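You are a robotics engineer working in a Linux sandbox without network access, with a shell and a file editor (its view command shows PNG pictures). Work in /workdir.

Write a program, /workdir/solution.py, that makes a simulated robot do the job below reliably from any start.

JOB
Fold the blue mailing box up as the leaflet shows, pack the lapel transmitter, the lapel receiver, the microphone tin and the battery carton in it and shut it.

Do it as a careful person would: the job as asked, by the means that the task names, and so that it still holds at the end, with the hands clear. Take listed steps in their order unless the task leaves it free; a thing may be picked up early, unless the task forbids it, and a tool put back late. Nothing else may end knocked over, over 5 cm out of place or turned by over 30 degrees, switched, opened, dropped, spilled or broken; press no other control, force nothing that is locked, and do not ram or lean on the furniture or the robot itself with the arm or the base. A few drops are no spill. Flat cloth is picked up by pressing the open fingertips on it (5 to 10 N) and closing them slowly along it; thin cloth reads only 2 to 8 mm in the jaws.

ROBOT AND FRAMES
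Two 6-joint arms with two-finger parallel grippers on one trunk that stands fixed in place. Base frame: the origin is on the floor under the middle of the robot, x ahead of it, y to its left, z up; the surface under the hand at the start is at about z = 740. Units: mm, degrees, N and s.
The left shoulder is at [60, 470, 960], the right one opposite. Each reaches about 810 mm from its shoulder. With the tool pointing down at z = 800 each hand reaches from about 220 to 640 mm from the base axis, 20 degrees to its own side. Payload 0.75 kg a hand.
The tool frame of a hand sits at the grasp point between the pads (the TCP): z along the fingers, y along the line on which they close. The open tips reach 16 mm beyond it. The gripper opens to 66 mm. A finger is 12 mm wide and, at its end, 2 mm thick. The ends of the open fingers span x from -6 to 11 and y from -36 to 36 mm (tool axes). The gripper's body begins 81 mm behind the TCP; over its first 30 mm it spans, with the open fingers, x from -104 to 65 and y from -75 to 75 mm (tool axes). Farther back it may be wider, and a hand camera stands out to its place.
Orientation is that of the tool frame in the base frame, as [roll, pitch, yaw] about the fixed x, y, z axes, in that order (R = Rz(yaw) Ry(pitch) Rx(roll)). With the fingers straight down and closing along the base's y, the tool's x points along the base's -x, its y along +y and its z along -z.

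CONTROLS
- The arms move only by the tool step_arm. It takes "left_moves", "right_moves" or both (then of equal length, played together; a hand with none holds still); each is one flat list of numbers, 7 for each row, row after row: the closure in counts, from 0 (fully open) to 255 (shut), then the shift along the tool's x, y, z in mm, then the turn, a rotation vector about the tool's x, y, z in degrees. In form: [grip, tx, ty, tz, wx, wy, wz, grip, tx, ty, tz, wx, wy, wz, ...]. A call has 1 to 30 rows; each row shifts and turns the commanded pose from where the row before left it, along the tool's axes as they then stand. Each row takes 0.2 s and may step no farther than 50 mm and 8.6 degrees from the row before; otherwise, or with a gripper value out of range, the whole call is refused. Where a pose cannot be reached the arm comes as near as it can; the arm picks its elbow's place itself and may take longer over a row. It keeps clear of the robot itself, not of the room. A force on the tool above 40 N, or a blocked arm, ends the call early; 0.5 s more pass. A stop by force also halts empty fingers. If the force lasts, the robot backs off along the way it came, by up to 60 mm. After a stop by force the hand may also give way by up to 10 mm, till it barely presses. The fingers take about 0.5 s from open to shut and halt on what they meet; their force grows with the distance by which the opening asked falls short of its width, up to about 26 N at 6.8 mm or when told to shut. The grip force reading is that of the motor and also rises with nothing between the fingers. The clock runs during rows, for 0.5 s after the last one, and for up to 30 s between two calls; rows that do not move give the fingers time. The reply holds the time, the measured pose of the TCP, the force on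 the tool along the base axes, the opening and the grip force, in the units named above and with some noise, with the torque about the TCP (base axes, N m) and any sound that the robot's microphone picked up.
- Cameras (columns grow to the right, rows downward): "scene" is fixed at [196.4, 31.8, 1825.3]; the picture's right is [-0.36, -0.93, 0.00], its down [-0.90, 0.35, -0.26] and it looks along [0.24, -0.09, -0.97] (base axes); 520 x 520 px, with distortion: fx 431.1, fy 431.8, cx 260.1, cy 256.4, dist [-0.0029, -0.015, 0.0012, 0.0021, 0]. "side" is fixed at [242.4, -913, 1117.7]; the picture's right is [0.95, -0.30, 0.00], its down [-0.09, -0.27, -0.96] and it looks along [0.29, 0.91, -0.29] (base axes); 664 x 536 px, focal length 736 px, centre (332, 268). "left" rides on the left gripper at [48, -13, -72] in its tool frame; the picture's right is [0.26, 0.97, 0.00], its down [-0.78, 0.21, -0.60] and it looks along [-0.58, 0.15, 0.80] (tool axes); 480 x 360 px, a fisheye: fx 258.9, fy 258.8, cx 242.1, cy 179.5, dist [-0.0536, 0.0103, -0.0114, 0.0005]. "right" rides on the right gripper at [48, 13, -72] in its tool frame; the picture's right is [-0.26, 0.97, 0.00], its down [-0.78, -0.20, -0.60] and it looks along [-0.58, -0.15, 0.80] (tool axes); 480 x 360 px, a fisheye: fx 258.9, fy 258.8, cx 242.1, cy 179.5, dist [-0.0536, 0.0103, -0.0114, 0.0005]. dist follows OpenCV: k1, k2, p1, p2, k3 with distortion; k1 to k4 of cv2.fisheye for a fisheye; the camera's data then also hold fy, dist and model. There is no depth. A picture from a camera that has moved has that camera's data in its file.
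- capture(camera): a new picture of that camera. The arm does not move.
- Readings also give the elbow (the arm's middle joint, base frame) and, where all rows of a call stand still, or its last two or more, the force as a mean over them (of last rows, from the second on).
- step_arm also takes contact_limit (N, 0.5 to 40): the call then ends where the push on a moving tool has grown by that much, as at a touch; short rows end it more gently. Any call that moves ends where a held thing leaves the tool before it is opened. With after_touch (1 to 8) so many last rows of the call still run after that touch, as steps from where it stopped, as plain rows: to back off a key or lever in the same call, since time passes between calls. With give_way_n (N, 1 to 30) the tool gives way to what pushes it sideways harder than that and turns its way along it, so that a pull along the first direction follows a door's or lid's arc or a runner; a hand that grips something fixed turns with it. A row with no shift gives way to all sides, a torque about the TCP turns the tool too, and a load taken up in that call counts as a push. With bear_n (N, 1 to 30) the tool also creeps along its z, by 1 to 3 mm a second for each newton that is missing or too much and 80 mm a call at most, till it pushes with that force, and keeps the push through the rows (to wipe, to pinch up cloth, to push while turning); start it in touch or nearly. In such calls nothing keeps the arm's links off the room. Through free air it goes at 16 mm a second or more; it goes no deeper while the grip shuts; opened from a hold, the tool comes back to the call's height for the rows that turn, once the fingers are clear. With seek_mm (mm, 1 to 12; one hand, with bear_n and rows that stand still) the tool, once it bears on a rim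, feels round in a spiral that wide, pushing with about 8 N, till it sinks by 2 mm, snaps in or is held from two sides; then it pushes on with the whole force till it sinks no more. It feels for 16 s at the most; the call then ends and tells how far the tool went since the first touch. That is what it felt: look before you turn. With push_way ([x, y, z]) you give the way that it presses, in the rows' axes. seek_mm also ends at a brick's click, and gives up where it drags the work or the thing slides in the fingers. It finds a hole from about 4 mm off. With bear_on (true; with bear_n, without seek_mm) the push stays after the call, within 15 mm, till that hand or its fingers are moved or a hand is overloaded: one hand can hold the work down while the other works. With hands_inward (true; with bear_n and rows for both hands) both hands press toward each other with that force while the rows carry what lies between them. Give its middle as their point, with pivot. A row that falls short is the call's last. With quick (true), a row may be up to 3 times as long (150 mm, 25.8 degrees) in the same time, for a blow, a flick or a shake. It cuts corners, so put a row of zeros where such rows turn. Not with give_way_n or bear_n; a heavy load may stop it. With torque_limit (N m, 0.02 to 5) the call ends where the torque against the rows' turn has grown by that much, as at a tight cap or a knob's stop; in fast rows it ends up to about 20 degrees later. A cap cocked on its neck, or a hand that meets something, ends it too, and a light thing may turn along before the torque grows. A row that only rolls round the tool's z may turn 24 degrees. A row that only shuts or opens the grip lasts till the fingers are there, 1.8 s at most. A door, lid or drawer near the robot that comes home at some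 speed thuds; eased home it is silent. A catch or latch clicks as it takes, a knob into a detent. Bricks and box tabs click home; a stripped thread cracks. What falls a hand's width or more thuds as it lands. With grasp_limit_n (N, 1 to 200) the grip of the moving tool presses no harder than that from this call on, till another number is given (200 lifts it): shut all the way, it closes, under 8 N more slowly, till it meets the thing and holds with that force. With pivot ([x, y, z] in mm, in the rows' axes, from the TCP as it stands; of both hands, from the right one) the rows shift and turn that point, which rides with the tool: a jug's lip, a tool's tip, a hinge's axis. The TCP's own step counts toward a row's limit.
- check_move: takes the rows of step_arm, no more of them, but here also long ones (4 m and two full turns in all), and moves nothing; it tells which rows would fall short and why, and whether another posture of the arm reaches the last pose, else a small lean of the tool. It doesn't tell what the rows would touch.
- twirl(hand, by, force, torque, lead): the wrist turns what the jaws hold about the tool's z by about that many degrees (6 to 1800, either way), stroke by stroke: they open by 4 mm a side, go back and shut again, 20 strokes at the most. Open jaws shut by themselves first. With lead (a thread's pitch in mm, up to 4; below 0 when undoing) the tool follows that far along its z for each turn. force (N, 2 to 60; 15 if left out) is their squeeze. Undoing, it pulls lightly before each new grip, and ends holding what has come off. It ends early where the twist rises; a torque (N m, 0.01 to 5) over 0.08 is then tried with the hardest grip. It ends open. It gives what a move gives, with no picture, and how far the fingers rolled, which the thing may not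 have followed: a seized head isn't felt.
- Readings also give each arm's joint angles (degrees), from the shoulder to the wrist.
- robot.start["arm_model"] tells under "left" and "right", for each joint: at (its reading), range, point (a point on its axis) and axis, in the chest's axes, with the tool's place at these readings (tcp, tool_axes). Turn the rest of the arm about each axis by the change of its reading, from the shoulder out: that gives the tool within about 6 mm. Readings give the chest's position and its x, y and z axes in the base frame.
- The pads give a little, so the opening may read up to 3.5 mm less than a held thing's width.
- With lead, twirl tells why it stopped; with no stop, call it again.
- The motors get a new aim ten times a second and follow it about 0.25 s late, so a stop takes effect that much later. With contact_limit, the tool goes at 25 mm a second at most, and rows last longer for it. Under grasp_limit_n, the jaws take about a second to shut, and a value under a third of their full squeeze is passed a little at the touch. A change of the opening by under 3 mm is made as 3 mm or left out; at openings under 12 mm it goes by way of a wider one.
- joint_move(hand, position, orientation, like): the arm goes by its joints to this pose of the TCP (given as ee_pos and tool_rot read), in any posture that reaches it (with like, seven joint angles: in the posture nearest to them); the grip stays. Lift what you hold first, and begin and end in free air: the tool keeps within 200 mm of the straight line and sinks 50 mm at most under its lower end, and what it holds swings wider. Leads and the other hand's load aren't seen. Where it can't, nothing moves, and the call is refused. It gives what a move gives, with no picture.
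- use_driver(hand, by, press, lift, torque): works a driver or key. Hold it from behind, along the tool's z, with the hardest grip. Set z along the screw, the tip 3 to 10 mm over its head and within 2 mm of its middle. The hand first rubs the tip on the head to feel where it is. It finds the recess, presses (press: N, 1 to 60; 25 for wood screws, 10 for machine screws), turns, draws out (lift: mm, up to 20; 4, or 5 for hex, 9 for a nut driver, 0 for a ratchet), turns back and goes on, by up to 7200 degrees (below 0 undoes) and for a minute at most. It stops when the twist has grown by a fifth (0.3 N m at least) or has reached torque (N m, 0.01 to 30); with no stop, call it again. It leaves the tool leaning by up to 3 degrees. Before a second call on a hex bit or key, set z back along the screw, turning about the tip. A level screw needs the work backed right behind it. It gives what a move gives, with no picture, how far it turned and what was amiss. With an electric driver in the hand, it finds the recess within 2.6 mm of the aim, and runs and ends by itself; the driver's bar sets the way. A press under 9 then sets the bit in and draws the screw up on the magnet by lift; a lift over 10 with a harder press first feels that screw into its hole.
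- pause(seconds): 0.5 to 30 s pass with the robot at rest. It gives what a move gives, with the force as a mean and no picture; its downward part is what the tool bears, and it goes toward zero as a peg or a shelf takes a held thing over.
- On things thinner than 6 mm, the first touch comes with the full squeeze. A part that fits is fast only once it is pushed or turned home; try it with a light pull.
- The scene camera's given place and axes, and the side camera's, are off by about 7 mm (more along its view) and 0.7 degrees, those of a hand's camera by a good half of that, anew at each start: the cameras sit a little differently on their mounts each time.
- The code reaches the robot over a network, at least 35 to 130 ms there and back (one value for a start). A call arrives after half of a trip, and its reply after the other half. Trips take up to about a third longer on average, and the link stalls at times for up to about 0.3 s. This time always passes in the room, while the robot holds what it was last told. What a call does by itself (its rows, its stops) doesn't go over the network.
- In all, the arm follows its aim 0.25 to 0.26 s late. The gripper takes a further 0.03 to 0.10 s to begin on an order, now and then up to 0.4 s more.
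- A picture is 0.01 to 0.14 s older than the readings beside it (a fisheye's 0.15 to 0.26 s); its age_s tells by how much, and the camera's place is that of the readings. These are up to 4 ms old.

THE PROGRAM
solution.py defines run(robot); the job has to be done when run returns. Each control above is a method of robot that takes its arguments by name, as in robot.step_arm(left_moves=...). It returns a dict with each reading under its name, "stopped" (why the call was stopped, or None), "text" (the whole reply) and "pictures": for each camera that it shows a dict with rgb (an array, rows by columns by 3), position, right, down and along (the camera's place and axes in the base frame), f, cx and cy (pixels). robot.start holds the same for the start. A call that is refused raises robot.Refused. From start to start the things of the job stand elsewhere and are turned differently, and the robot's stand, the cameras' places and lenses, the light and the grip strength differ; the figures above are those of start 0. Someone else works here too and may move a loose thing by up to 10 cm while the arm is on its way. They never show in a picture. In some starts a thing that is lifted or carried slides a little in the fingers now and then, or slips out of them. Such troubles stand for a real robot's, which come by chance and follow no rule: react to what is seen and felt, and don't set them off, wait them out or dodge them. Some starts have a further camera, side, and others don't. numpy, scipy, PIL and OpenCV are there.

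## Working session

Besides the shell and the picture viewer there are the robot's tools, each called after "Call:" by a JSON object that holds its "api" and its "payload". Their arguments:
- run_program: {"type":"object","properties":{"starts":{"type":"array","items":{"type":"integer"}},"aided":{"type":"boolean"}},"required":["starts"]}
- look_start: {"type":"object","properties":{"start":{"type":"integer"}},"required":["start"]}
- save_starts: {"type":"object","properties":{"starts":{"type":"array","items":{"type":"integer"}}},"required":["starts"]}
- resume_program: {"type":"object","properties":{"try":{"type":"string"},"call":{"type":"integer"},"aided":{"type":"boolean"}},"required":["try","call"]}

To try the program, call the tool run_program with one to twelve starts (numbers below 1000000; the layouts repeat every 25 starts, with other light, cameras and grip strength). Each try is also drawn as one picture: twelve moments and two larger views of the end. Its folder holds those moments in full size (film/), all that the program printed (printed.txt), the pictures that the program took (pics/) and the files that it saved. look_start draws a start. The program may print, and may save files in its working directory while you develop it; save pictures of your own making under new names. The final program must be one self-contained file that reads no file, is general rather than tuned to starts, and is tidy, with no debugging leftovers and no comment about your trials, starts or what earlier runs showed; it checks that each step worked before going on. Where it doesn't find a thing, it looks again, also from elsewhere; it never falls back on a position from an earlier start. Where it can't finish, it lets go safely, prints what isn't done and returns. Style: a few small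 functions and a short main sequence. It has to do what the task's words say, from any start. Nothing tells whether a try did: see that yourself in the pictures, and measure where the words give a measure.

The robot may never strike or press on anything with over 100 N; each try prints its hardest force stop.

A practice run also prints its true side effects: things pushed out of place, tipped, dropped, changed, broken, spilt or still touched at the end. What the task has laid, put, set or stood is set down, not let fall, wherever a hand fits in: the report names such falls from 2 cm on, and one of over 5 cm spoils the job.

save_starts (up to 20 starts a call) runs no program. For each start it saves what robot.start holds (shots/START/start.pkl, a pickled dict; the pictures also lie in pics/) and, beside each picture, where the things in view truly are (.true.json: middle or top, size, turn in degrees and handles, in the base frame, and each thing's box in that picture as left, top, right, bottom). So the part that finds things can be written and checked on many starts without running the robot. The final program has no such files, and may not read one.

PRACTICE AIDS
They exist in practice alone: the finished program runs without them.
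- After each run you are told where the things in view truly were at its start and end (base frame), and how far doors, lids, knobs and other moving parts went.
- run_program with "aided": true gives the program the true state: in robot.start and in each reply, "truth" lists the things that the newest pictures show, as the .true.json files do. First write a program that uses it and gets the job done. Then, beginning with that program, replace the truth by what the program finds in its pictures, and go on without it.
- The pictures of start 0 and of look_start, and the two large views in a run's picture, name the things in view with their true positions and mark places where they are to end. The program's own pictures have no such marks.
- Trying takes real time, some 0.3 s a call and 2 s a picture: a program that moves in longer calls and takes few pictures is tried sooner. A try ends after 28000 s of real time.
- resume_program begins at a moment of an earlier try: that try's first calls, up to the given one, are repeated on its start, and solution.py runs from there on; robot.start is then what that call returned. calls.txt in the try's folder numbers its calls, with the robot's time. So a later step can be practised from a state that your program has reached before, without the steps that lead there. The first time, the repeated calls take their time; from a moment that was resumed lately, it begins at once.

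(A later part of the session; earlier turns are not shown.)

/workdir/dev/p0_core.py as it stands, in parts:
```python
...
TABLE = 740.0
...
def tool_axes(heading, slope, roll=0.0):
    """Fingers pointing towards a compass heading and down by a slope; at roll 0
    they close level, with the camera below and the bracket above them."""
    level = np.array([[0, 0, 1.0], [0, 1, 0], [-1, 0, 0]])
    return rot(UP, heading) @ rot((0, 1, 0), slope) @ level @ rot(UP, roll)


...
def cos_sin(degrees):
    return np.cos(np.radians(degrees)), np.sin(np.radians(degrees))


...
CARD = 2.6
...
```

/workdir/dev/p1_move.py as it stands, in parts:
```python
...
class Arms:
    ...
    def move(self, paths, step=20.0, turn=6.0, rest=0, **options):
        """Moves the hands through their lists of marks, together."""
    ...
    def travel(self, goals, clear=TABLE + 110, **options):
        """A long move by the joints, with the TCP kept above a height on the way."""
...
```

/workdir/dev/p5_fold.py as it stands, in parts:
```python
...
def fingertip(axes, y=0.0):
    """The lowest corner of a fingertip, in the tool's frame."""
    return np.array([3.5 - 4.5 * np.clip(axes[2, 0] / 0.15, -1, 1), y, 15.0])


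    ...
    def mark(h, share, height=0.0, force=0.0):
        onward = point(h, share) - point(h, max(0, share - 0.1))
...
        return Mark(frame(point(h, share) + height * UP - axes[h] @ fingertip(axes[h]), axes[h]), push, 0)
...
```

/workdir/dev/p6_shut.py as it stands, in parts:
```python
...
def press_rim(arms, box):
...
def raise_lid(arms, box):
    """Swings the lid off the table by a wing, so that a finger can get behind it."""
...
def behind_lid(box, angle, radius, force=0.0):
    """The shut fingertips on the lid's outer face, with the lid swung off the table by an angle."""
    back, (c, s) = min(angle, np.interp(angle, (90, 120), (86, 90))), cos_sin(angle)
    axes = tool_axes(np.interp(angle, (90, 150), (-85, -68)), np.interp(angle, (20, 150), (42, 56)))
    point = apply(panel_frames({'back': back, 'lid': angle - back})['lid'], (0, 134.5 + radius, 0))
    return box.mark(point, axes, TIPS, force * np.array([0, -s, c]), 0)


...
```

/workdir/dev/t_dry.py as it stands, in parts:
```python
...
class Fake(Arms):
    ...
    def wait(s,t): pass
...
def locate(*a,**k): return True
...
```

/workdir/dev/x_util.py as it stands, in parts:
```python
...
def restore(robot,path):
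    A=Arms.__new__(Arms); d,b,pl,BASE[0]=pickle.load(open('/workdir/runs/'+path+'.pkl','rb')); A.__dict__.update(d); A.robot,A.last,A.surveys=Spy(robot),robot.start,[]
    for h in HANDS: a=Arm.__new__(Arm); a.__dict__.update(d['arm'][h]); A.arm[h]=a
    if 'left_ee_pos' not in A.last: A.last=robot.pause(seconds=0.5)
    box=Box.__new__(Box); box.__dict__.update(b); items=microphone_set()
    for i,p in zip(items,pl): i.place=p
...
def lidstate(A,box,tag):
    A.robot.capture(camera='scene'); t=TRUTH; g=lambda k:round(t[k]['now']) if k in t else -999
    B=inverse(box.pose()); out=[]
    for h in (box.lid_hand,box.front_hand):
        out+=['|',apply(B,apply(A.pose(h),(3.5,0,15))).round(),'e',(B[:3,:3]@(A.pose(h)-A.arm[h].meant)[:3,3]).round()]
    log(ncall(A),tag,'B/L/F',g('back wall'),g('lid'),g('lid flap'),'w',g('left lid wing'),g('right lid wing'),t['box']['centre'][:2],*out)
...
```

```bash
cd /workdir; cat dev/p4_items.py dev/p5_fold.py
```

```text
# ---------------------------------------------------------------- the things to pack

class Item:
    """A thing to pack: its size, the shares of the colours that mark it, and its berth (offset from
    the box's middle and heading of its length). Its place is x, y and the heading of its length."""

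    def __init__(self, name, length, width, colours, berth):
        self.name, self.length, self.width, self.colours, self.berth = name, length, width, colours, berth
        self.round, self.place = length == width, None

    def outline(self, heading, lean):
        """The outline around its middle, seen with its top displaced against its foot by lean."""
        turns = np.linspace(0, 2 * np.pi, 24)
        corners = np.c_[np.cos(turns), np.sin(turns)] if self.round else np.array(rectangle(-1, 1, -1, 1))
        face = corners * (self.length / 2, self.width / 2) @ rot(UP, heading)[:2, :2].T
        return cv2.convexHull(np.float32(np.r_[face - lean / 2, face + lean / 2]))[:, 0]


ITEM_HEIGHT = 19.0


def microphone_set():
    return [Item('lapel transmitter', 64, 46, {'black': 0.25, 'green': 0.06}, (43, -22, 0)),
            Item('lapel receiver', 64, 46, {'grey': 0.35, 'green': 0.06}, (-43, -22, 0)),
            Item('microphone tin', 49, 49, {'red': 0.45}, (42, 36, -90)),
            Item('battery carton', 54, 31, {'yellow': 0.3}, (-42, 35, -90))]


def match_item(view, item, headings, lean):
    """The best place for a blob of the item's shape and colours with free ground around it, and its score."""
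    found, middle = [], np.zeros(2)
    for heading in [0] if item.round else headings:
        outline = [item.outline(heading, lean)]
        body, gap, ring = (view.draw(outline, margin, middle) for margin in (0, 2, 10))

        def share(colour):
            return summed(view.colour[colour], body) / body.sum()
        clutter = view.colour['thing'] + 0.5 * (1 - view.colour['seen'])
        scores = share('thing') - (summed(clutter, ring) - summed(clutter, gap)) / (ring.sum() - gap.sum())
        for colour, least in item.colours.items():
            scores *= np.clip(share(colour) / least, 0.7 * (colour == 'green'), 1)
        score, place = view.peak(scores)
        found.append((score, *place, heading))
    return max(found)[0], np.array(max(found)[1:])


def spot_item(pic, item, centre=(480, 0), span=(640, 1400)):
    """Looks for an item in a picture, and notes its place if it is there."""
    z = TABLE + ITEM_HEIGHT / 2
    _, place = match_item(TopView(pic, centre, span, 3.0, z), item, range(0, 180, 15), np.zeros(2))
    view = TopView(pic, place, (130, 130), 1.0, z)
    lean = (place[:2] - view.eye[:2]) * ITEM_HEIGHT / (view.eye[2] - z)
    score, place = match_item(view, item, place[2] + np.arange(-21, 22, 3), lean)
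    if item.round:
        place[2] = bearing('left' if place[1] > 0 else 'right', place)
    if score > 0.55:
        item.place = place
    return score > 0.55


def find_item(arms, item):
    """Looks for an item with the scene camera, and failing that with each hand's, from place to place."""
    park(arms)
    if spot_item(look(arms), item):
        return
    for x, y in ((250, 460), (390, 430), (510, 400), (270, 170), (410, 170)):
        for hand in HANDS:
            arms.travel({hand: Mark(frame((x, y * SIDE[hand], 950), tool_axes(0, 85)), width=OPEN)}, rest=2)
            found = spot_item(look(arms, hand), item)
            park(arms, hand)
            if found:
                return
    raise Trouble('the %s is nowhere to be seen' % item.name)


STEEP = 80
HOVER = frame((0, 0, -110))


def grip_pose(hand, place, slope, skew=0):
    """The tool's pose for an item at a place, with the fingers closing across its width."""
    outward = bearing(hand, place)
    axes = tool_axes(outward + wrap(2 * (place[2] - outward)) / 2 + skew, slope)
    return frame(np.r_[place[:2], TABLE + 12] - axes @ (3.5, 0, 9), axes)


def awkwardness(hand, T):
    """How near a grip comes to the end of the arm's reach, to the robot's stand and to the things at the back."""
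    (q, spare), (over, spare_over) = joints_for(hand, T), joints_for(hand, T @ HOVER)
    body = apply(T, BODY)
    if min(spare, spare_over) < 20 or q[1] > 66 or over[4] > 108 or abs(q[3] - over[3]) > 25 or abs(q[5]) > 155:
        return np.inf
    if np.any((body[:, 0] < 195) & (body[:, 2] < 850)):
        return np.inf
    return 3 * max(0, q[1] - 58) + max(0, body[:, 0].max() - max(620, T[0, 3] + 40))


def plan_grip(item):
    """The hand, slope and skew for the steepest and squarest grip that comes easily."""
    cost, *way = min((abs(STEEP - slope) + abs(skew) + awkwardness(hand, grip_pose(hand, item.place, slope, skew))
                      - 0.05 * SIDE[hand] * item.place[1], hand, slope, skew)
                     for hand in HANDS for slope in range(50, 111, 10) for skew in (0, 12, -12, 24, -24))
    if cost == np.inf:
        raise Trouble('the %s is out of reach' % item.name)
    return way


def hover_over(arms, item):
    """Brings a hand over the item, and follows it with that hand's camera if it has been moved."""
    for _ in range(3):
        hand, slope, skew = plan_grip(item)
        park(arms, *(h for h in HANDS if h != hand))
        expected = grip_pose(hand, item.place, slope, skew)
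        arms.travel({hand: Mark(expected @ HOVER, width=OPEN)}, rest=2)
        if not spot_item(look(arms, hand), item, item.place, (330, 330)):
            break
        T = grip_pose(hand, item.place, slope, skew)
        if np.abs(untwist(inverse(expected) @ T)).max() < 15:
            return hand, slope, T
    raise Trouble('the %s is not where it was seen' % item.name)


def check_held(arms, hand, item):
    if not 12 < arms.width(hand) < item.width + 8:
        raise Trouble('the %s is not in the fingers' % item.name)


def set_down(arms, hand, T):
    """Lowers what the hand holds until it stands, opens a little and rises."""
    arms.move({hand: [Mark(frame(6 * UP) @ T), Mark(T, -2 * UP)]}, step=14, rest=2)
    arms.move({hand: Mark(T, width=min(OPEN, arms.width(hand) + 11))}, rest=2, grasp_limit_n=200)
    arms.move({hand: Mark(T @ HOVER)}, step=20, rest=2)


def carry(arms, item, goal, height, floor=0.0, gap=20):
    """Takes an item to a goal, no higher than need be, and sees that it stands there."""
    hand, slope, start = hover_over(arms, item)
    end = frame(floor * UP) @ grip_pose(hand, goal, slope)
    arms.move({hand: [Mark(start @ frame((0, 0, -back)), width=min(OPEN, item.width + gap)) for back in (70, 25, 0)]}, step=14, rest=1)
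    arms.move({hand: Mark(start, width=0)}, rest=6, grasp_limit_n=20)
    check_held(arms, hand, item)
    try:
        arms.travel({hand: Mark(frame(height * UP) @ end)}, clear=start[2, 3] + height, rest=1)
        check_held(arms, hand, item)
    except Trouble:
        if arms.width(hand) > 12:
            arms.travel({hand: Mark(frame(height * UP) @ start)}, clear=start[2, 3] + height)
            set_down(arms, hand, start)
        raise
    set_down(arms, hand, end)
    arms.move({hand: Mark(end @ HOVER, width=OPEN)}, rest=2)
    if not spot_item(look(arms, hand), item, goal, (200, 200)) or np.linalg.norm(item.place[:2] - goal[:2]) > 20:
        raise Trouble('the %s is not where it was put' % item.name)


def in_the_way(item, box):
    """Whether an item lies where the box is worked on, or where the grip for packing it doesn't come easily."""
    x, y, _ = item.place
    return (x < 650 and -385 < y * box.mirror < 410) or plan_grip(item)[1] != STEEP


def set_aside(arms, item, items):
    """Moves an item to a free spot at its end of the table: the flatter the grip, the farther out."""
    hand, slope, _ = plan_grip(item)
    others = [other.place[:2] for other in items if other is not item and other.place is not None]

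    def cost(spot):
        crowding = sum(max(0, 100 - np.linalg.norm(spot - other)) for other in others)
        return 20 * crowding + np.linalg.norm(spot - item.place[:2]) + 3 * abs(spot[0] - np.interp(slope, (60, 80), (530, 390)))
    spot = min((np.array([x, y * SIDE[hand]]) for x in range(330, 531, 10) for y in (440, 470)), key=cost)
    carry(arms, item, np.r_[spot, bearing(hand, spot)], 32)


def clear_away(arms, box, item, items):
    find_item(arms, item)
    if in_the_way(item, box):
        set_aside(arms, item, items)
    park(arms)


def inside(box, item):
    x, y, _ = apply(inverse(box.pose()), np.r_[item.place[:2], TABLE])
    return abs(x) < 80 and abs(y) < 55


def pack(arms, box, item, items):
    find_item(arms, item)
    locate(arms, box)
    if plan_grip(item)[1] != STEEP:
        set_aside(arms, item, items)
    x, y, heading = item.berth
    berth = np.r_[apply(flat_pose(*box.place), (x, y, 0))[:2], heading + box.place[2]]
    carry(arms, item, berth, 68, floor=CARD - 1, gap=12 if inside(box, item) else 20)
    park(arms)


# ---------------------------------------------------------------- folding

SIGN = {1: '+', -1: '-'}


def fingertip(axes, y=0.0):
    """The lowest corner of a fingertip, in the tool's frame."""
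    return np.array([3.5 - 4.5 * np.clip(axes[2, 0] / 0.15, -1, 1), y, 15.0])


def drag(arms, box, goal):
    """Slides the box to a place with the shut fingers of both hands pressed on it."""
    spots = {box.lid_hand: (0, 210, CARD), box.front_hand: (0, -25 if 'front' in box.folds else -90, CARD)}
    axes = {}
    for h, spot in spots.items():
        ends = [apply(box.pose(place), spot) for place in (box.place, goal)]
        far = max(np.hypot(x - 60, y - 470 * SIDE[h]) for x, y, _ in ends)
        axes[h] = tool_axes(bearing(h, sum(ends) / 2) - 10 * SIDE[h], np.interp(far, (520, 700), (75, 42)))

    def point(h, share):
        return apply(box.pose(box.place + (goal - box.place) * (min(1, 2 * share), share, share)), spots[h])

    def mark(h, share, height=0.0, force=0.0):
        onward = point(h, share) - point(h, max(0, share - 0.1))
        push = force * (0.7 * onward / max(0.4, np.linalg.norm(onward)) - UP)
        return Mark(frame(point(h, share) + height * UP - axes[h] @ fingertip(axes[h]), axes[h]), push, 0)
    arms.travel({h: mark(h, 0, 35) for h in HANDS})
    arms.move({h: [mark(h, 0, 4)] + [mark(h, share, force=8) for share in np.linspace(0, 1, 9)] for h in HANDS}, step=10, rest=1)
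    arms.move({h: [mark(h, 1), mark(h, 1, 60)] for h in HANDS}, step=15)
    box.place = goal
    park(arms)


def bring(arms, box, x, y, slack=1):
    """Gets the box square to the robot at a place; y counts towards its lid."""
    goal = np.array([x, y * box.mirror, 0.0])
    park(arms)
    for tolerance in (1, 1, 1.5, 2):
        locate(arms, box)
        if np.all(np.abs(box.place - goal) < slack * tolerance * np.array([7, 14, 3])):
            return
        drag(arms, box, goal)
    raise Trouble('the box does not slide to its place')


def confirm(arms, box, folds, pic=None):
    """Notes these folds as made, if the table is bare where their panels lay."""
    before = box.folds
    box.folds = {**before, **folds}
    pic = pic or locate(arms, box)
    for panel, angle in folds.items():
        if angle > 45 and still_covered(pic, box, panel) > 0.25:
            box.folds = before
            raise Trouble('the %s has not stayed folded' % panel.strip('+-'))


class Crease:
    """A crease of the flat blank, seen from the place where a finger works on it."""

    def __init__(self, point, outward, reach):
        self.point, self.out, self.reach = np.r_[point, CARD / 2], np.r_[outward, 0.0], reach

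    def ways(self, angle):
        """The directions along the panel and of its folding, at this angle."""
        c, s = cos_sin(angle)
        return c * self.out + s * UP, c * UP - s * self.out

    def at(self, angle, radius, behind=0.0):
        along, onward = self.ways(angle)
        return self.point + radius * along - behind * onward

    def push(self, angle, onward, inward=0.0):
        return np.dot((-inward, onward), self.ways(angle))


def still_there(arms, box):
    """Finds the box anew under the hand that holds it."""
    before = box.place
    locate(arms, box)
    if np.any(np.abs(box.place - before) > (20, 20, 10)):
        raise Trouble('the box has moved')


def hold_down(arms, box, hand, spot, heading, slope, force=18):
    axes = tool_axes(heading, slope)
    tip, arms.holder = fingertip(axes), hand
    arms.travel({hand: box.mark((*spot, 40), axes, tip, width=0)})
    arms.move({hand: [box.mark((*spot, 6), axes, tip), box.mark((*spot, CARD), axes, tip, (0, 0, -force))]}, step=12)
    still_there(arms, box)


def release(arms, hand, holder):
    park(arms, hand)
    let_go(arms, holder)
    park(arms, holder)


def prying_axes(crease, lean, flip, undercut=15):
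    """An open hand over a panel's edge, with the outer finger's pad tilted up towards it.
    The hand leans along the crease by an angle. Gives the axes and that finger's tip."""
    (c, s), (cl, sl) = cos_sin(undercut), cos_sin(lean)
    along = cl * (-s * crease.out - c * UP) + sl * np.cross(UP, crease.out)
    axes = aim(along, flip * (c * crease.out - s * UP))
    return axes, fingertip(axes, flip * OPEN / 2)


def pry(arms, box, hand, holder, crease, lean, flip, angle=28):
    """Presses a fingertip against a flat panel's edge and lifts it by friction till the crease gives.
    If the edge slips off, the finger springs inwards, and it begins again."""
    axes, tip = prying_axes(crease, lean, flip)
    out, edge = crease.out, crease.at(0, crease.reach, CARD / 2)
    held, outward = arms.here(holder), box.pose()[:3, :3] @ out
    arms.travel({hand: box.mark(edge + 9 * out + 25 * UP, axes, tip, width=OPEN)})
    for force in (14, 16, 18, 20):
        arms.move({hand: [box.mark(edge + 9 * out + 3 * UP, axes, tip), box.mark(edge + 7 * out, axes, tip, -5 * UP)]}, step=8)
        arms.move({hand: box.mark(edge, axes, tip, -force * out - 5 * UP), holder: Mark(held.pose, held.push + 0.6 * force * outward)},
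                  step=3, rest=1)
        arms.move({hand: [box.mark(edge, axes, tip, -force * out - down * UP) for down in (4, 3, 2, 1, 0, 0, -1)] +
                   [box.mark(crease.at(a, crease.reach, 1), axes, tip, crease.push(a, 2 + a / 20, force))
                    for a in (1, 1, 2, 4, 6, 8, *np.linspace(11, angle, 6))]}, step=8)
        caught = (arms.here(hand).pose - arms.pose(hand))[:3, 3] @ outward < 7
        arms.move({hand: box.mark(edge + 9 * out + 8 * UP, axes, tip), holder: held}, step=5)
        still_there(arms, box)
        if caught:
            return


def fold_over(arms, box, hand, holder, crease, lean, flip, angle, seconds=6.0):
    """Gets a finger under a panel that stands off the table, overbends it, and eases it back."""
    axes, tip = prying_axes(crease, lean, flip)
    r, held = crease.reach - 12, arms.here(holder)

    def at(a, radius, behind=2.0, push=(0, 0, 0)):
        width = np.interp(a, (75, 140), (OPEN, 30))
        return box.mark(crease.at(a, radius, behind), axes, tip * (1, width / OPEN, 1), push, width)
    way = [at(0, crease.reach + 4, 0), at(0, crease.reach - 3, 0, -2 * crease.out)]
    way += [at(a, r + 7 * (a < 50), 2 + 12 * max(0, 1 - a / 75), crease.push(a, 3.5 + a / 75, 2 * (a < 60)))
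            for a in np.linspace(28, angle, 10)]
    arms.move({hand: way, holder: [Mark(held.pose, held.push - 0.7 * m.push * (1, 1, 0)) for m in way]}, step=6)
    for _ in range(4 if seconds else 0):
        arms.wait(seconds / 4)
        arms.insist(hand, 14)
    arms.move({hand: [at(a, r) for a in np.linspace(angle - 10, 0.43 * angle, 5)], holder: held}, step=8)
    let_go(arms, hand, 60)


def raise_side(arms, box, s):
    hand, holder = box.front_hand, box.lid_hand
    x, y, lean, heading = (390, -35, 35, -65) if s > 0 else (428, 25, -10, -85)
    crease = Crease((s * HALF_W, y), (s, 0), 53)
    bring(arms, box, x, -80)
    hold_down(arms, box, holder, (-35 * s, y), heading, 52)
    pry(arms, box, hand, holder, crease, lean, 1)
    fold_over(arms, box, hand, holder, crease, lean, 1, 160)
    release(arms, hand, holder)
    confirm(arms, box, {'side' + SIGN[s]: 90, 'front ear' + SIGN[s]: -35, 'back ear' + SIGN[s]: -35})


def turn_ear(arms, box, hand, s, e):
    """Sweeps an ear round with the shut fingers and overbends it. The tips push it low down and rise
    at first, so that the side stays upright and the ear's corner stays off the flat wall under it."""
    def at(a, push=0.0, lift=0.0):
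        c, n = cos_sin(a)
        axes = tool_axes(-e * (90 - s * np.interp(a, (-45, 10, 30, 150), (8, -16, -16, 33))), 50)
        along, onward = np.array([-s * n, e * c, 0]), np.array([-s * c, -e * n, 0])
        hinge = (s * 103, e * 78.5, np.interp(a, (5, 40, 75), (7, 13, 5)) + lift)
        return box.mark(hinge + 48 * along - 3 * onward, axes, fingertip(axes), push * (onward - UP * (a > 60)), 0)
    arms.travel({hand: at(-62, lift=20)})
    arms.move({hand: [at(-62)] + [at(a, 1.5) for a in (-45, -30, -15, 5, 15, 25, 40)]}, step=6, rest=1)
    arms.move({hand: [at(a, 1.5) for a in np.linspace(55, 140, 7)]}, step=8)
    arms.wait(3)
    arms.move({hand: [at(a, lift=2) for a in np.linspace(125, 65, 6)] + [at(60, lift=75)]}, step=12)


def turn_ears(arms, box, e):
    hand, holder = (box.lid_hand, box.front_hand)[::e]
    ears = {('back' if e > 0 else 'front') + ' ear' + SIGN[s]: s for s in (1, -1)}
    bring(arms, box, *((415, -25) if e > 0 else (428, -80)))
    hold_down(arms, box, holder, (0, -50 * e), 75 * e, 55, force=14)
    for ear, s in ears.items():
        if box.folds[ear] < 45:
            turn_ear(arms, box, hand, s, e)
    arms.travel({hand: box.mark((0, 95 * e, 110), tool_axes(-90 * e, 70), (0, 0, 0), width=OPEN)}, rest=2)
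    pic = look(arms, hand)
    release(arms, hand, holder)
    for ear in ears:
        confirm(arms, box, {ear: 90}, pic)


def raise_front(arms, box):
    """Raises the front wall, and rolls the inner wall over the ears with the upper fingertip."""
    hand, holder = box.front_hand, box.lid_hand
    crease = Crease((0, -HALF_D), (0, -1), 111.1)
    pry(arms, box, hand, holder, crease, 0, -1, angle=36)
    fold_over(arms, box, hand, holder, crease, 0, -1, 80, seconds=0)
    box.folds['front'] = 40
    still_there(arms, box)

    def at(point, slope, width, push=(0, 0, 0)):
        c, s = cos_sin(slope)
        return box.mark(point, aim((0, c, -s), np.array([0, s, c])), (3.5, width / 2, 15), push, width)

    def rolled(b):
        (c, s), (ch, sh) = cos_sin(b), cos_sin(min(b - 13, 95))
        normal, r = np.array([0, -c, s]), np.interp(b, (0, 90), (38, 47))
        point = np.array([0, -HALF_D + 6.8 * sh + r * s, 54.5 + 6.8 * ch + r * c]) + 1.3 * normal
        slope = np.interp(b, (0, 90, 165), (60, 68, 90))
        width = np.interp(b, (45, 90), (50, 59)) if b < 90 else (point[1] + HALF_D + 1.3) / cos_sin(slope)[1]
        return at(point, slope, width, -5 * normal + (0, np.interp(b, (90, 180), (0, 5)), 0))
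    arms.move({hand: [at(crease.at(70, 190), 60, 20), at(crease.at(25, 150), 55, 0), at(crease.at(25, 105), 55, 0)]})
    arms.move({hand: [at(crease.at(a, 97, 3), 55 + a / 18, np.interp(a, (45, 80), (0, 50)), crease.push(a, 2.5))
                      for a in np.linspace(35, 88, 7)]}, step=8)
    arms.move({hand: [rolled(b) for b in (*range(0, 160, 15), 160)]}, step=5, rest=1)


def pinch_walls(arms, box):
    """Pinches the inner wall to the front wall, low down and a little harder each time.
    That walks the tabs over the base till they drop into their slots."""
    hand = box.front_hand

    def pinch(width, y, z, push=(0, 0, 0), rest=1):
        arms.move({hand: box.mark((0, y, z), aim(-UP, np.array([0, 1, 0])), (3.5, 0, 15), push, width)}, step=4, rest=rest)
    pinch(36, -67, 11, rest=0)
    pinch(36, -67, 4, -2 * UP)
    pinch(20, -73, 5)
    for width in (14, 11, 9, 7.5, 6.5, 5.5, 4.5, 3, 0):
        pinch(width, -77, 5, rest=2)
        pinch(arms.width(hand) + 4, -77, 5)
    pinch(30, -78, 6)
    let_go(arms, hand, 80)


def seat_tabs(arms, box):
    """Presses on the rim till the tabs are home."""
    def at(z, force=0):
        return box.mark((0, -75.5, z), tool_axes(-90, 90), (3.5, 0, 15), -force * UP, 50)
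    arms.move({box.front_hand: at(85)}, turn=8)
    arms.move({box.front_hand: [at(61), at(56, 4), at(56, 14), at(56, 23)]}, step=5, rest=3)
    arms.move({box.front_hand: [at(56), at(90)]}, step=12)


def roll_front(arms, box):
    bring(arms, box, 410, -80)
    hold_down(arms, box, box.lid_hand, (0, 45), -75, 52)
    raise_front(arms, box)
    pinch_walls(arms, box)
    seat_tabs(arms, box)
    release(arms, box.front_hand, box.lid_hand)
    confirm(arms, box, {'front': 90, 'rim': 90, 'inner': 90})


def raise_wing(arms, box, s):
    hand, holder = box.lid_hand, box.front_hand
    y, lean, heading = (238, -35, 65) if s > 0 else (207, 10, 85)
    crease = Crease((s * 96, y), (s, 0), 45)
    bring(arms, box, 406 - 10 * s, -135)
    hold_down(arms, box, holder, (-35 * s, y), heading, 52)
    pry(arms, box, hand, holder, crease, lean, -1)
    fold_over(arms, box, hand, holder, crease, lean, -1, 148)
    release(arms, hand, holder)
    confirm(arms, box, {'wing' + SIGN[s]: 88})


def raise_flap(arms, box):
    """Folds the flap short of square, so that it will spring against the front wall and hold the lid."""
    hand, holder = box.lid_hand, box.front_hand
    crease = Crease((-18, 287.5), (0, 1), 44.5)
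    bring(arms, box, 416, -135)
    hold_down(arms, box, holder, (30, 202), 80, 50)
    pry(arms, box, hand, holder, crease, -18, 1)
    fold_over(arms, box, hand, holder, crease, -18, 1, 121, seconds=0)
    release(arms, hand, holder)
    confirm(arms, box, {'flap': 58})
```

```bash
cd /workdir; cat dev/x_util.py dev/x_roll.py dev/e1.py dev/e2.py dev/mk.sh dev/lg.sh; ls runs | tail -8
```

```text
# ================================================================ DEV ONLY
import pickle, os, time, functools, json, traceback
FLOG=open("forces.txt","a")
np.set_printoptions(precision=1,suppress=True,linewidth=200)
SHORT={'left':'L','right':'R','front':'F','back':'B','wall':'w','lid wing':'wing','inner':'in','lid flap':'flap',' ':''}
LOG=open('log.txt','a'); TRUTH={}; BASE=[0]; STATE={}; VERBOSE=[1]
def truth(r): return {t['name'].replace('blue mailing box','box').replace('box ',''):t for t in r.get('truth',[])}
def short(k):
    for a,b in SHORT.items(): k=k.replace(a,b)
    return k
def angles(t=None):
    t=TRUTH if t is None else t; b=t.get('box',{})
    return '%s %s%s '%(b.get('centre',[0])[:2],b.get('yaw'),' tilt %s'%b['tilt'] if b.get('tilt') else '')+' '.join('%s=%d'%(short(k),round(v['now'])) for k,v in sorted(t.items()) if 'now' in v and abs(v['now'])>1.5)
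def log(*a): print(*[round(float(v),2) if isinstance(v,(float,np.floating)) else v for v in a],file=LOG,flush=True)
def ncall(A): return BASE[0]+A.robot._n-1
class Spy:
    def __init__(s,r): s.__dict__['r']=r
    def __getattr__(s,k): return getattr(s.r,k)
    def capture(s,**kw):
        r=s.r.capture(**kw); t=truth(r)
        if kw['camera']=='scene': TRUTH.clear()
        TRUTH.update(t); return r
    def step_arm(s,**kw):
        r=s.r.step_arm(**kw)
        fn=[f.name for f in traceback.extract_stack()[:-1] if f.name not in('send','play','move','_wmove','travel','g','logged','attempt','run','<module>','resume')][-3:]
        print(json.dumps([BASE[0]+s.r._n-1,fn,[h+'_moves' in kw for h in HANDS]]+[[np.round(r[h+'_contact_force'],1).tolist(),np.round(STATE['A'].arm[h].push,1).tolist() if 'A' in STATE else 0,r[h+'_joint angles'],r[h+'_width'],np.round((STATE['A'].arm[h].pose(r)-STATE['A'].arm[h].meant)[:3,3],1).tolist() if 'A' in STATE else 0] for h in HANDS]),file=FLOG,flush=True)
        odd={k:v for k,v in r.items() if k not in STD and not k.startswith(('left_','right_')) and 'joints allow' not in k}
        if odd or r['stopped']: log('!! call',BASE[0]+s.r._n-1,str(odd)[:110],str(r['stopped'])[:80])
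        return r
STD=('stops so far','stopped','text','clock','chest position','chest axes','truth','pictures')
def true_place():
    t=TRUTH; b=t['box']; ys=[]
    for k,v in t.items():
        if k in('front wall','back wall') and 'axis' in v:
            a=np.degrees(np.arctan2(v['axis'][1],v['axis'][0])); ys.append(b['yaw']+(a-b['yaw']+90)%180-90)
    return np.r_[b['centre'][:2],wrap(2*np.mean(ys+[b['yaw']]))/2]
def hook(name,after=None,before=None):
    f=globals()[name]
    @functools.wraps(f)
    def g(*a,**k):
        if before: before(*a,**k)
        r=f(*a,**k)
        if after: after(r,*a,**k)
        return r
    globals()[name]=g
def snap(A,tag):
    A.robot.capture(camera='scene'); log('#',ncall(A),tag,angles())
def _fit(r,pic,box):
    if VERBOSE[0]: log('  fit',pic['name'],box.place,'err',box.place-true_place() if 'box' in TRUTH else '',' '.join('%s=%d'%(k,v) for k,v in r.items() if 'ear' not in k) if VERBOSE[0]>1 else '','|',angles() if VERBOSE[0]>1 else '')
hook('fit_box',_fit)
hook('calibrate',lambda r,A,box,s:log('  calib',A.arm['left'].errors,A.arm['right'].errors,A.scene_errors,'place err',box.place-true_place() if 'box' in TRUTH else ''))
hook('still_covered',lambda r,pic,box,p:log('  covered',p,r) if r>0.05 else 0)
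def _spot(r,pic,it,*a):
    t=TRUTH.get(it.name); log('  spot',pic['name'],it.name.split()[1],'%.2f'%STATE['score'],it.place if r else 'NOT FOUND','err' if t and r else '',np.r_[it.place[:2]-t['centre'][:2],0 if it.round else wrap(2*(it.place[2]-t['yaw']-90))/2] if t and r else '')
hook('spot_item',_spot); hook('match_item',lambda r,*a:STATE.update(score=r[0]))
hook('check_held',before=lambda A,h,it:log('  held',A.width(h),A.last[h+'_grip_force']) if VERBOSE[0] else 0)
hook('drag',before=lambda A,box,goal:log('  drag',box.place,'->',goal))
def save(A,name,*rest):
    d={k:v for k,v in A.__dict__.items() if k not in('robot','last','surveys')}
    d['arm']={h:a.__dict__ for h,a in A.arm.items()}
    pickle.dump((d,STATE['box'].__dict__,[i.place for i in STATE['items']],ncall(A)),open('%s.pkl'%name,'wb'))
def restore(robot,path):
    A=Arms.__new__(Arms); d,b,pl,BASE[0]=pickle.load(open('/workdir/runs/'+path+'.pkl','rb')); A.__dict__.update(d); A.robot,A.last,A.surveys=Spy(robot),robot.start,[]
    for h in HANDS: a=Arm.__new__(Arm); a.__dict__.update(d['arm'][h]); A.arm[h]=a
    if 'left_ee_pos' not in A.last: A.last=robot.pause(seconds=0.5)
    box=Box.__new__(Box); box.__dict__.update(b); items=microphone_set()
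    for i,p in zip(items,pl): i.place=p
    STATE.update(box=box,items=items,A=A); A.__dict__.setdefault("holder",None); return A,box,items
hook('plan',before=lambda box,items:STATE.update(box=box,items=items))
_attempt=attempt
def attempt(arms,step,*a):
    STATE['A']=arms
    if not isinstance(arms.robot,Spy): arms.robot=Spy(arms.robot)
    def logged(arms,*a):
        n=ncall(arms); t0=time.time()
        if 'box' in STATE: save(arms,'c%d'%n)
        log('>',n,step.__name__,*[getattr(x,'name',x) for x in a if not isinstance(x,(Box,list))])
        try: r=step(arms,*a)
        except Exception as e: log('TROUBLE',ncall(arms),repr(e)[:150],angles()); raise
        log('< ok %ds'%(time.time()-t0),angles()); return r
    return _attempt(arms,logged,*a)
def resume(robot,path,first,last=99):
    A,box,items=restore(robot,path)
    try:
        for st in plan(box,items)[first:last]: attempt(A,*st[1:])
    except Trouble as e: log('GAVE UP',e)
    return A,box,items
WATCH={}
_move=Arms.move
def _wmove(s,paths,*a,**k):
    _move(s,paths,*a,**k)
    fn=[f.name for f in traceback.extract_stack()[:-1]][-1]
    if fn in WATCH:
        for c in WATCH[fn]: s.robot.capture(camera=c)
        log('#',ncall(s),fn,'w',[s.width(h) for h in paths],angles())
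Arms.move=_wmove
def lidstate(A,box,tag):
    A.robot.capture(camera='scene'); t=TRUTH; g=lambda k:round(t[k]['now']) if k in t else -999
    B=inverse(box.pose()); out=[]
    for h in (box.lid_hand,box.front_hand):
        out+=['|',apply(B,apply(A.pose(h),(3.5,0,15))).round(),'e',(B[:3,:3]@(A.pose(h)-A.arm[h].meant)[:3,3]).round()]
    log(ncall(A),tag,'B/L/F',g('back wall'),g('lid'),g('lid flap'),'w',g('left lid wing'),g('right lid wing'),t['box']['centre'][:2],*out)
def lidwatch(box,names,cams=()):
    def m(s,paths,*a,**k):
        _move(s,paths,*a,**k); fn=traceback.extract_stack()[-2].name
        if fn in names:
            for c in cams: s.robot.capture(camera=c)
            lidstate(s,box,fn[:5])
    Arms.move=m
def front_at(box, point, slope, width, push=(0, 0, 0)):
    c, s = cos_sin(slope)
    return box.mark(point, aim((0, c, -s), np.array([0, s, c])), (3.5, width / 2, 15), push, width)
def rolled0(box,b):
    (c, s), (ch, sh) = cos_sin(b), cos_sin(min(b - 13, 95))
    normal, r = np.array([0, -c, s]), np.interp(b, (0, 90), (38, 47))
    point = np.array([0, -HALF_D + 6.8 * sh + r * s, 54.5 + 6.8 * ch + r * c]) + 1.3 * normal
    slope = np.interp(b, (0, 90, 165), (60, 68, 90))
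    width = np.interp(b, (45, 90), (50, 59)) if b < 90 else (point[1] + HALF_D + 1.3) / cos_sin(slope)[1]
    return front_at(box,point, slope, width, -5 * normal + (0, np.interp(b, (90, 180), (0, 5)), 0))
def state(A,box,tag,hand=None):
    hand=hand or box.front_hand
    A.robot.capture(camera='scene'); t=TRUTH
    B=box.pose(); e=inverse(B)[:3,:3]@(A.pose(hand)-A.arm[hand].meant)[:3,3]; F=inverse(B)[:3,:3]@np.array(A.last[hand+'_contact_force'])
    g=lambda k:round(t[k]['now']) if k in t else -999
    log(ncall(A),tag,'F/R/I',g('front wall'),g('wall top'),g('inner wall'),'ears',g('left front ear'),g('right front ear'),'sides',g('left side'),g('right side'),'w',A.width(hand),'e',e.round(),'F',F.round(),t['box']['centre'][:2],t['box'].get('tilt',''))
def to_upright(A,box):
    hand, holder = box.front_hand, box.lid_hand
    crease = Crease((0, -HALF_D), (0, -1), 111.1)
    pry(A, box, hand, holder, crease, 0, -1, angle=36)
    fold_over(A, box, hand, holder, crease, 0, -1, 80, seconds=0)
    box.folds['front'] = 40
    still_there(A, box)
    save(A,'ready'); log('ready',ncall(A))
VERBOSE[0]=1
VERBOSE[0]=2
def run(robot):
    A,box,items=restore(robot,'072_start13/c476')
    lidwatch(box,('tuck_flap','let_go'),())
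    try: shut(A,box)
    except Trouble as e: log(e)
    for i in range(3):
        A.wait(30); lidstate(A,box,'later')
#!/bin/bash
cd /workdir; cat dev/p[0-9]*.py dev/x_util.py "$@" > solution.py; python3 -m py_compile solution.py
#!/bin/bash
# lg.sh RUN [from-pattern]
R=/workdir/runs/$1; cat $R/log.txt | sed -e 's/ [LR][BF]ear=\(8[4-9]\|9[0-2]\)//g; s/ [LR]side=\(8[6-9]\|90\)//g; s/\.0\b//g; s/  */ /g; s/\[ /[/g; s/ |\s*$//' | cut -c1-170 | sed -n "/${2:-^}/,\$p"
067_start13
068_start13
069_start13
070_start13
071_start13
072_start13
073_start13
074_start13
```

```bash
cd /workdir; dev/lg.sh 074_start13 | tail -30; ls runs/074_start13 runs/074_start13/film; cat runs/074_start13/printed.txt | tail; ls start0 start0/pics
```

```text
 fit scene [406.2 17.6 -1.4] err [3.2 1.6 -0.7] side+=93 side-=92 front=91 rim=86 inner=89 wing+=88 wing-=88 flap=64 | [403, 16] 179 Fw=90 inw=90 Lwing=88 flap=62 Rwing=9
 fit scene [406.3 17.6 -1.4] err [3.3 1.6 -0.7] side+=93 side-=91 front=91 rim=86 inner=89 wing+=89 wing-=89 flap=64 | [403, 16] 179 Fw=90 inw=90 Lwing=88 flap=62 Rwing=9
 fit scene [407.1 17.5 -1.4] err [4.1 1.5 -0.6] side+=94 side-=90 front=91 rim=87 inner=89 wing+=90 wing-=88 flap=63 back=10 | [403, 16] 179 Fw=90 inw=90 Rwing=90 wtop=90
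492 tuck_ B/L/F 90 57 62 w 88 90 [403, 16] | [-0. -2. 112.] e [-0. 1. -1.] | [-2. -119. 75.] e [-1. -1. 1.]
 fit scene [407. 14.2 -2. ] err [4. -1.8 -1.3] side+=91 side-=86 front=88 rim=89 inner=90 wing+=88 wing-=88 flap=65 back=93 lid=56 | [403, 16] 179 Bw=90 Fw=90 inw=90 Lwin
495 tuck_ B/L/F 90 57 62 w 88 90 [403, 16] | [-0. -6. 112.] e [-0. 1. -1.] | [1. -124. 79.] e [1. -2. -1.]
497 tuck_ B/L/F 90 66 62 w 88 90 [403, 16] | [-1. 13. 87.] e [-1. -0. 1.] | [1. -124. 79.] e [1. -2. -1.]
499 tuck_ B/L/F 90 67 105 w 88 90 [403, 16] | [-1. 13. 87.] e [-1. -1. 1.] | [-1. -66. 58.] e [-1. -1. -1.]
501 tuck_ B/L/F 90 69 107 w 88 90 [403, 16] | [-1. 11. 84.] e [-1. 0. 3.] | [-1. -67. 57.] e [-1. 0. -1.]
503 tuck_ B/L/F 90 76 109 w 88 90 [403, 16] | [-1. 10. 77.] e [-1. -0. -1.] | [-1. -66. 57.] e [-1. 0. -1.]
505 tuck_ B/L/F 89 79 110 w 88 90 [403, 16] | [-1. 10. 74.] e [-1. 1. 0.] | [-1. -67. 57.] e [-1. 1. -2.]
507 tuck_ B/L/F 89 80 95 w 88 90 [403, 16] | [-1. 10. 73.] e [-1. 1. -1.] | [-0. -103. 70.] e [0. -1. -0.]
509 tuck_ B/L/F 90 86 94 w 88 90 [404, 17] | [-0. 5. 64.] e [-0. -1. 7.] | [-0. -103. 70.] e [-0. -1. -0.]
512 let_g B/L/F 87 88 91 w 88 90 [405, 18] | [-2. 8. 128.] e [-2. 1. 1.] | [-1. -104. 71.] e [-1. -2. 1.]
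 fit scene [407.4 16.4 -1.4] err [2.4 -1.6 -0.7] side+=90 side-=86 front=88 rim=87 inner=90 wing+=88 wing-=88 flap=90 back=90 lid=90 | [405, 18] 179 Fw=90 inw=90 flap=91 
516 later B/L/F -999 -999 91 w -999 -999 [405, 18] | [-152. 481. 192.] e [-3. 0. -3.] | [-176. -440. 191.] e [-4. -1. -4.]
518 later B/L/F -999 -999 91 w -999 -999 [405, 18] | [-153. 481. 192.] e [-4. 1. -3.] | [-176. -440. 191.] e [-4. -1. -4.]
520 later B/L/F -999 -999 91 w -999 -999 [405, 18] | [-153. 481. 192.] e [-4. 1. -3.] | [-176. -440. 191.] e [-4. -1. -4.]
runs/074_start13:
calls.txt
film
film.png
forces.txt
log.txt
pics
printed.txt
solution.py

runs/074_start13/film:
00_1026s.png
01_1030s.png
02_1055s.png
03_1071s.png
04_1078s.png
05_1084s.png
06_1085s.png
07_1088s.png
08_1102s.png
09_1137s.png
10_1168s.png
11_1198s.png
start0:
pics

start0/pics:
000_left.json
000_left.png
000_right.json
000_right.png
000_scene.json
000_scene.png
000_side.json
000_side.png
```

View /workdir/start0/pics/000_side.png

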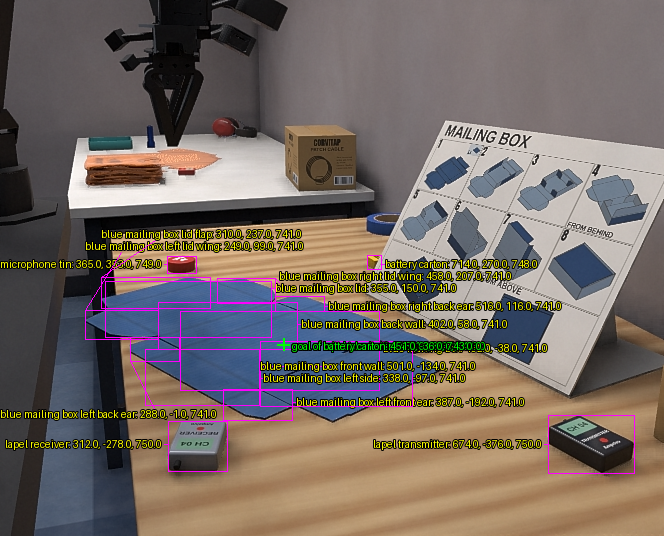

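```bash
cd /workdir; ls pics | head -30; ls shots | head -30; ls runs | head -20; ls /tmp/*.png 2>/dev/null | head -30
```

```text
0
1
10
11
12
13
14
15
16
17
18
19
2
20
21
22
23
24
3
4
5
6
7
8
9
003_start0
004_start10
004_start2
005_start10
006_start10
007_start10
008_start10
009_start10
010_start10
010_start7
011_start10
012_start10
013_start10
014_start10
015_start10
016_start10
017_start10
018_start10
019_start10
020_start10
/tmp/l.png
/tmp/m.png
/tmp/m0.png
/tmp/m1.png
```

```bash
cd /workdir; ls runs/003_start0/pics runs/004_start10/pics | head -40; python3 -c "
from PIL import Image
for f in ['/tmp/l.png','/tmp/m0.png','/tmp/m1.png']: print(f,Image.open(f).size)"
```

```text
runs/003_start0/pics:
000_left.json
000_left.png
000_right.json
000_right.png
000_scene.json
000_scene.png
000_side.json
000_side.png
005_scene.json
005_scene.png
006_side.json
006_side.png
008_left.json
008_left.png
009_side.json
009_side.png
010_scene.json
010_scene.png
012_left.json
012_left.png
013_side.json
013_side.png
017_right.json
017_right.png
018_side.json
018_side.png

runs/004_start10/pics:
000_left.json
000_left.png
000_right.json
000_right.png
000_scene.json
000_scene.png
000_side.json
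000_side.png
002_scene.json
002_scene.png
004_left.json
/tmp/l.png (1120, 1160)
/tmp/m0.png (2080, 1560)
/tmp/m1.png (2080, 1560)
```

View /tmp/l.png

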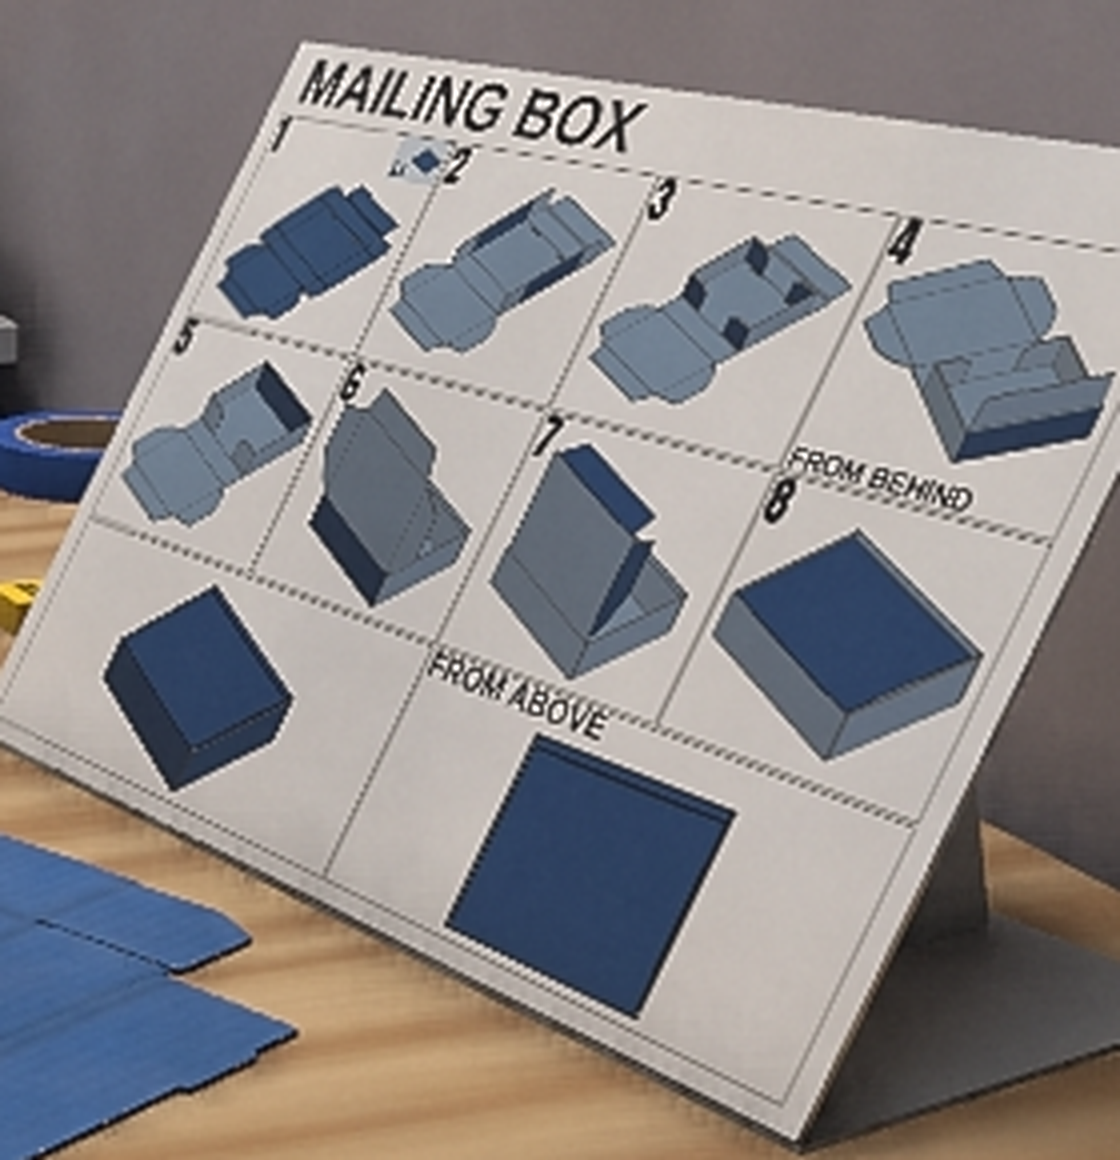

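```bash
cd /workdir; cat > dev/e2.py <<'EOF'
VERBOSE[0]=0
def run(robot):
    A,box,items=restore(robot,'072_start13/c404')
    hand=box.lid_hand
    locate(A,box); press_rim(A,box); raise_lid(A,box); lidstate(A,box,'raised')
    A.travel({hand: behind_lid(box, 4, 200)}, clear=TABLE + 170)
    A.move({hand: [behind_lid(box, 5, 125)] + [behind_lid(box, a, np.interp(a, (15, 60), (120, 60)), 1) for a in range(15, 91, 15)]}, step=12, rest=2)
    lidstate(A,box,'up')
    A.wait(3)
    A.move({hand: [behind_lid(box, a, r) for a,r in ((70,70),(50,90),(25,120),(10,150),(10,230))]}, step=12, rest=2)
    lidstate(A,box,'back'); A.wait(10); lidstate(A,box,'10s')
    axes=tool_axes(-70,75); tip=fingertip(axes)
    def on(a,f=0,r=140): 
        c,s=cos_sin(a); return box.mark((0,81.5+r*c,CARD+r*s),axes,tip,(0,0,-f),0)
    A.travel({hand:on(75)},clear=TABLE+260)
    for k in range(3):
        A.move({hand:[on(a) for a in (60,45,30,15,3)]+[on(0,8)]},step=12,rest=2); lidstate(A,box,'flat')
        A.wait((1,20,30)[k])
        A.move({hand:[on(a) for a in (3,15,30,45,60)]},step=12,rest=2); lidstate(A,box,'free'); A.wait(10); lidstate(A,box,'10s')
EOF
dev/mk.sh dev/e2.py
```

```text
(no output)
```

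Call:
{"api": "resume_program", "payload": {"try": "072_start13", "call": 404, "aided": true}}

```text
start 13: the program ran to its end; ended at 1065 s after 39 calls; force stops 0; side effects: lapel box front is still touched; lapel box roll is still touched; picture: runs/075_start13/film.png
truly, at the start (base frame, mm): blue mailing box middle [452.0, 107.0, 741.0], turned 154.0 degrees; lapel transmitter middle [563.0, -224.0, 750.0], turned 60.0 degrees; blue mailing box inside top [451.0, 105.0, 743.0], turned 154.0 degrees; lapel receiver middle [399.0, -309.0, 750.0], turned 68.0 degrees; microphone tin middle [367.0, 455.0, 749.0], turned -19.0 degrees; battery carton middle [581.0, 460.0, 748.0], turned 91.0 degrees; blue mailing box lid middle [360.0, -84.0, 741.0], turned to 0.0 degrees (shut 90.0, open 0.0); blue mailing box back wall middle [405.0, 9.0, 741.0], turned to -0.0 degrees (shut 90.0, open 0.0); blue mailing box right lid wing middle [253.0, -36.0, 741.0], turned to 0.0 degrees (shut 90.0, open 0.0); blue mailing box right back ear middle [290.0, 65.0, 741.0], turned to 0.0 degrees (shut 90.0, open 0.0); blue mailing box lid flap middle [317.0, -172.0, 741.0], turned to 0.0 degrees (shut 90.0, open 0.0); blue mailing box left lid wing middle [464.0, -137.0, 741.0], turned to 0.0 degrees (shut 90.0, open 0.0); blue mailing box left back ear middle [520.0, -46.0, 741.0], turned to 0.0 degrees (shut 90.0, open 0.0); blue mailing box right front ear middle [383.0, 259.0, 741.0], turned to -0.0 degrees (shut 90.0, open 0.0); blue mailing box right side middle [336.0, 162.0, 741.0], turned to 0.0 degrees (shut 90.0, open 0.0); blue mailing box front wall middle [499.0, 204.0, 741.0], turned to -0.0 degrees (shut 90.0, open 0.0)
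truly, at the end (base frame, mm): blue mailing box middle [412.0, 19.0, 741.0], turned -179.0 degrees; lapel transmitter middle [522.0, -439.0, 750.0], turned 94.0 degrees; blue mailing box inside top [412.0, 18.0, 743.0], turned -179.0 degrees; lapel receiver middle [382.0, -438.0, 750.0], turned 95.0 degrees; microphone tin middle [367.0, 455.0, 749.0], turned -19.0 degrees; battery carton middle [518.0, 476.0, 748.0], turned 90.0 degrees; blue mailing box wall top middle [410.0, 97.0, 794.0], turned to 89.4 degrees (shut 90.0, open 0.0); blue mailing box front wall middle [410.0, 101.0, 768.0], turned to 90.5 degrees (shut 90.0, open 0.0); blue mailing box inner wall middle [410.0, 94.0, 768.0], turned to 89.8 degrees (shut 90.0, open 0.0); blue mailing box right front ear middle [338.0, 96.0, 768.0], turned to 90.0 degrees (shut 90.0, open 0.0); blue mailing box left front ear middle [482.0, 99.0, 768.0], turned to 90.0 degrees (shut 90.0, open 0.0); blue mailing box right side middle [310.0, 17.0, 768.0], turned to 89.9 degrees (shut 90.0, open 0.0); blue mailing box left side middle [513.0, 22.0, 768.0], turned to 89.8 degrees (shut 90.0, open 0.0); blue mailing box right back ear middle [342.0, -62.0, 768.0], turned to 87.8 degrees (shut 90.0, open 0.0); blue mailing box back wall middle [414.0, -89.0, 742.0], turned to 0.4 degrees (shut 90.0, open 0.0); blue mailing box lid middle [417.0, -192.0, 742.0], turned to -0.3 degrees (shut 90.0, open 0.0)
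truly, parts that move: blue mailing box lid turns from 90 (shut) to 0 (open) degrees: 0 at the start, -1.6 to 8.4 on the way, -0.3 at the end; blue mailing box back wall turns from 90 (shut) to 0 (open) degrees: -0 at the start, -0.1 to 85.2 on the way, 0.4 at the end; blue mailing box right lid wing turns from 90 (shut) to 0 (open) degrees: 0 at the start, 0 to 151.4 on the way, 89.6 at the end; blue mailing box right back ear turns from 90 (shut) to 0 (open) degrees: 0 at the start, 0 to 88 on the way, 87.8 at the end; blue mailing box lid flap turns from 90 (shut) to 0 (open) degrees: 0 at the start, 0 to 127.8 on the way, 62.9 at the end; blue mailing box left lid wing turns from 90 (shut) to 0 (open) degrees: 0 at the start, 0 to 158 on the way, 87.8 at the end; blue mailing box left back ear turns from 90 (shut) to 0 (open) degrees: 0 at the start, 0 to 85.8 on the way, 85.8 at the end; blue mailing box right front ear turns from 90 (shut) to 0 (open) degrees: -0 at the start, -0 to 90.9 on the way, 90 at the end
```

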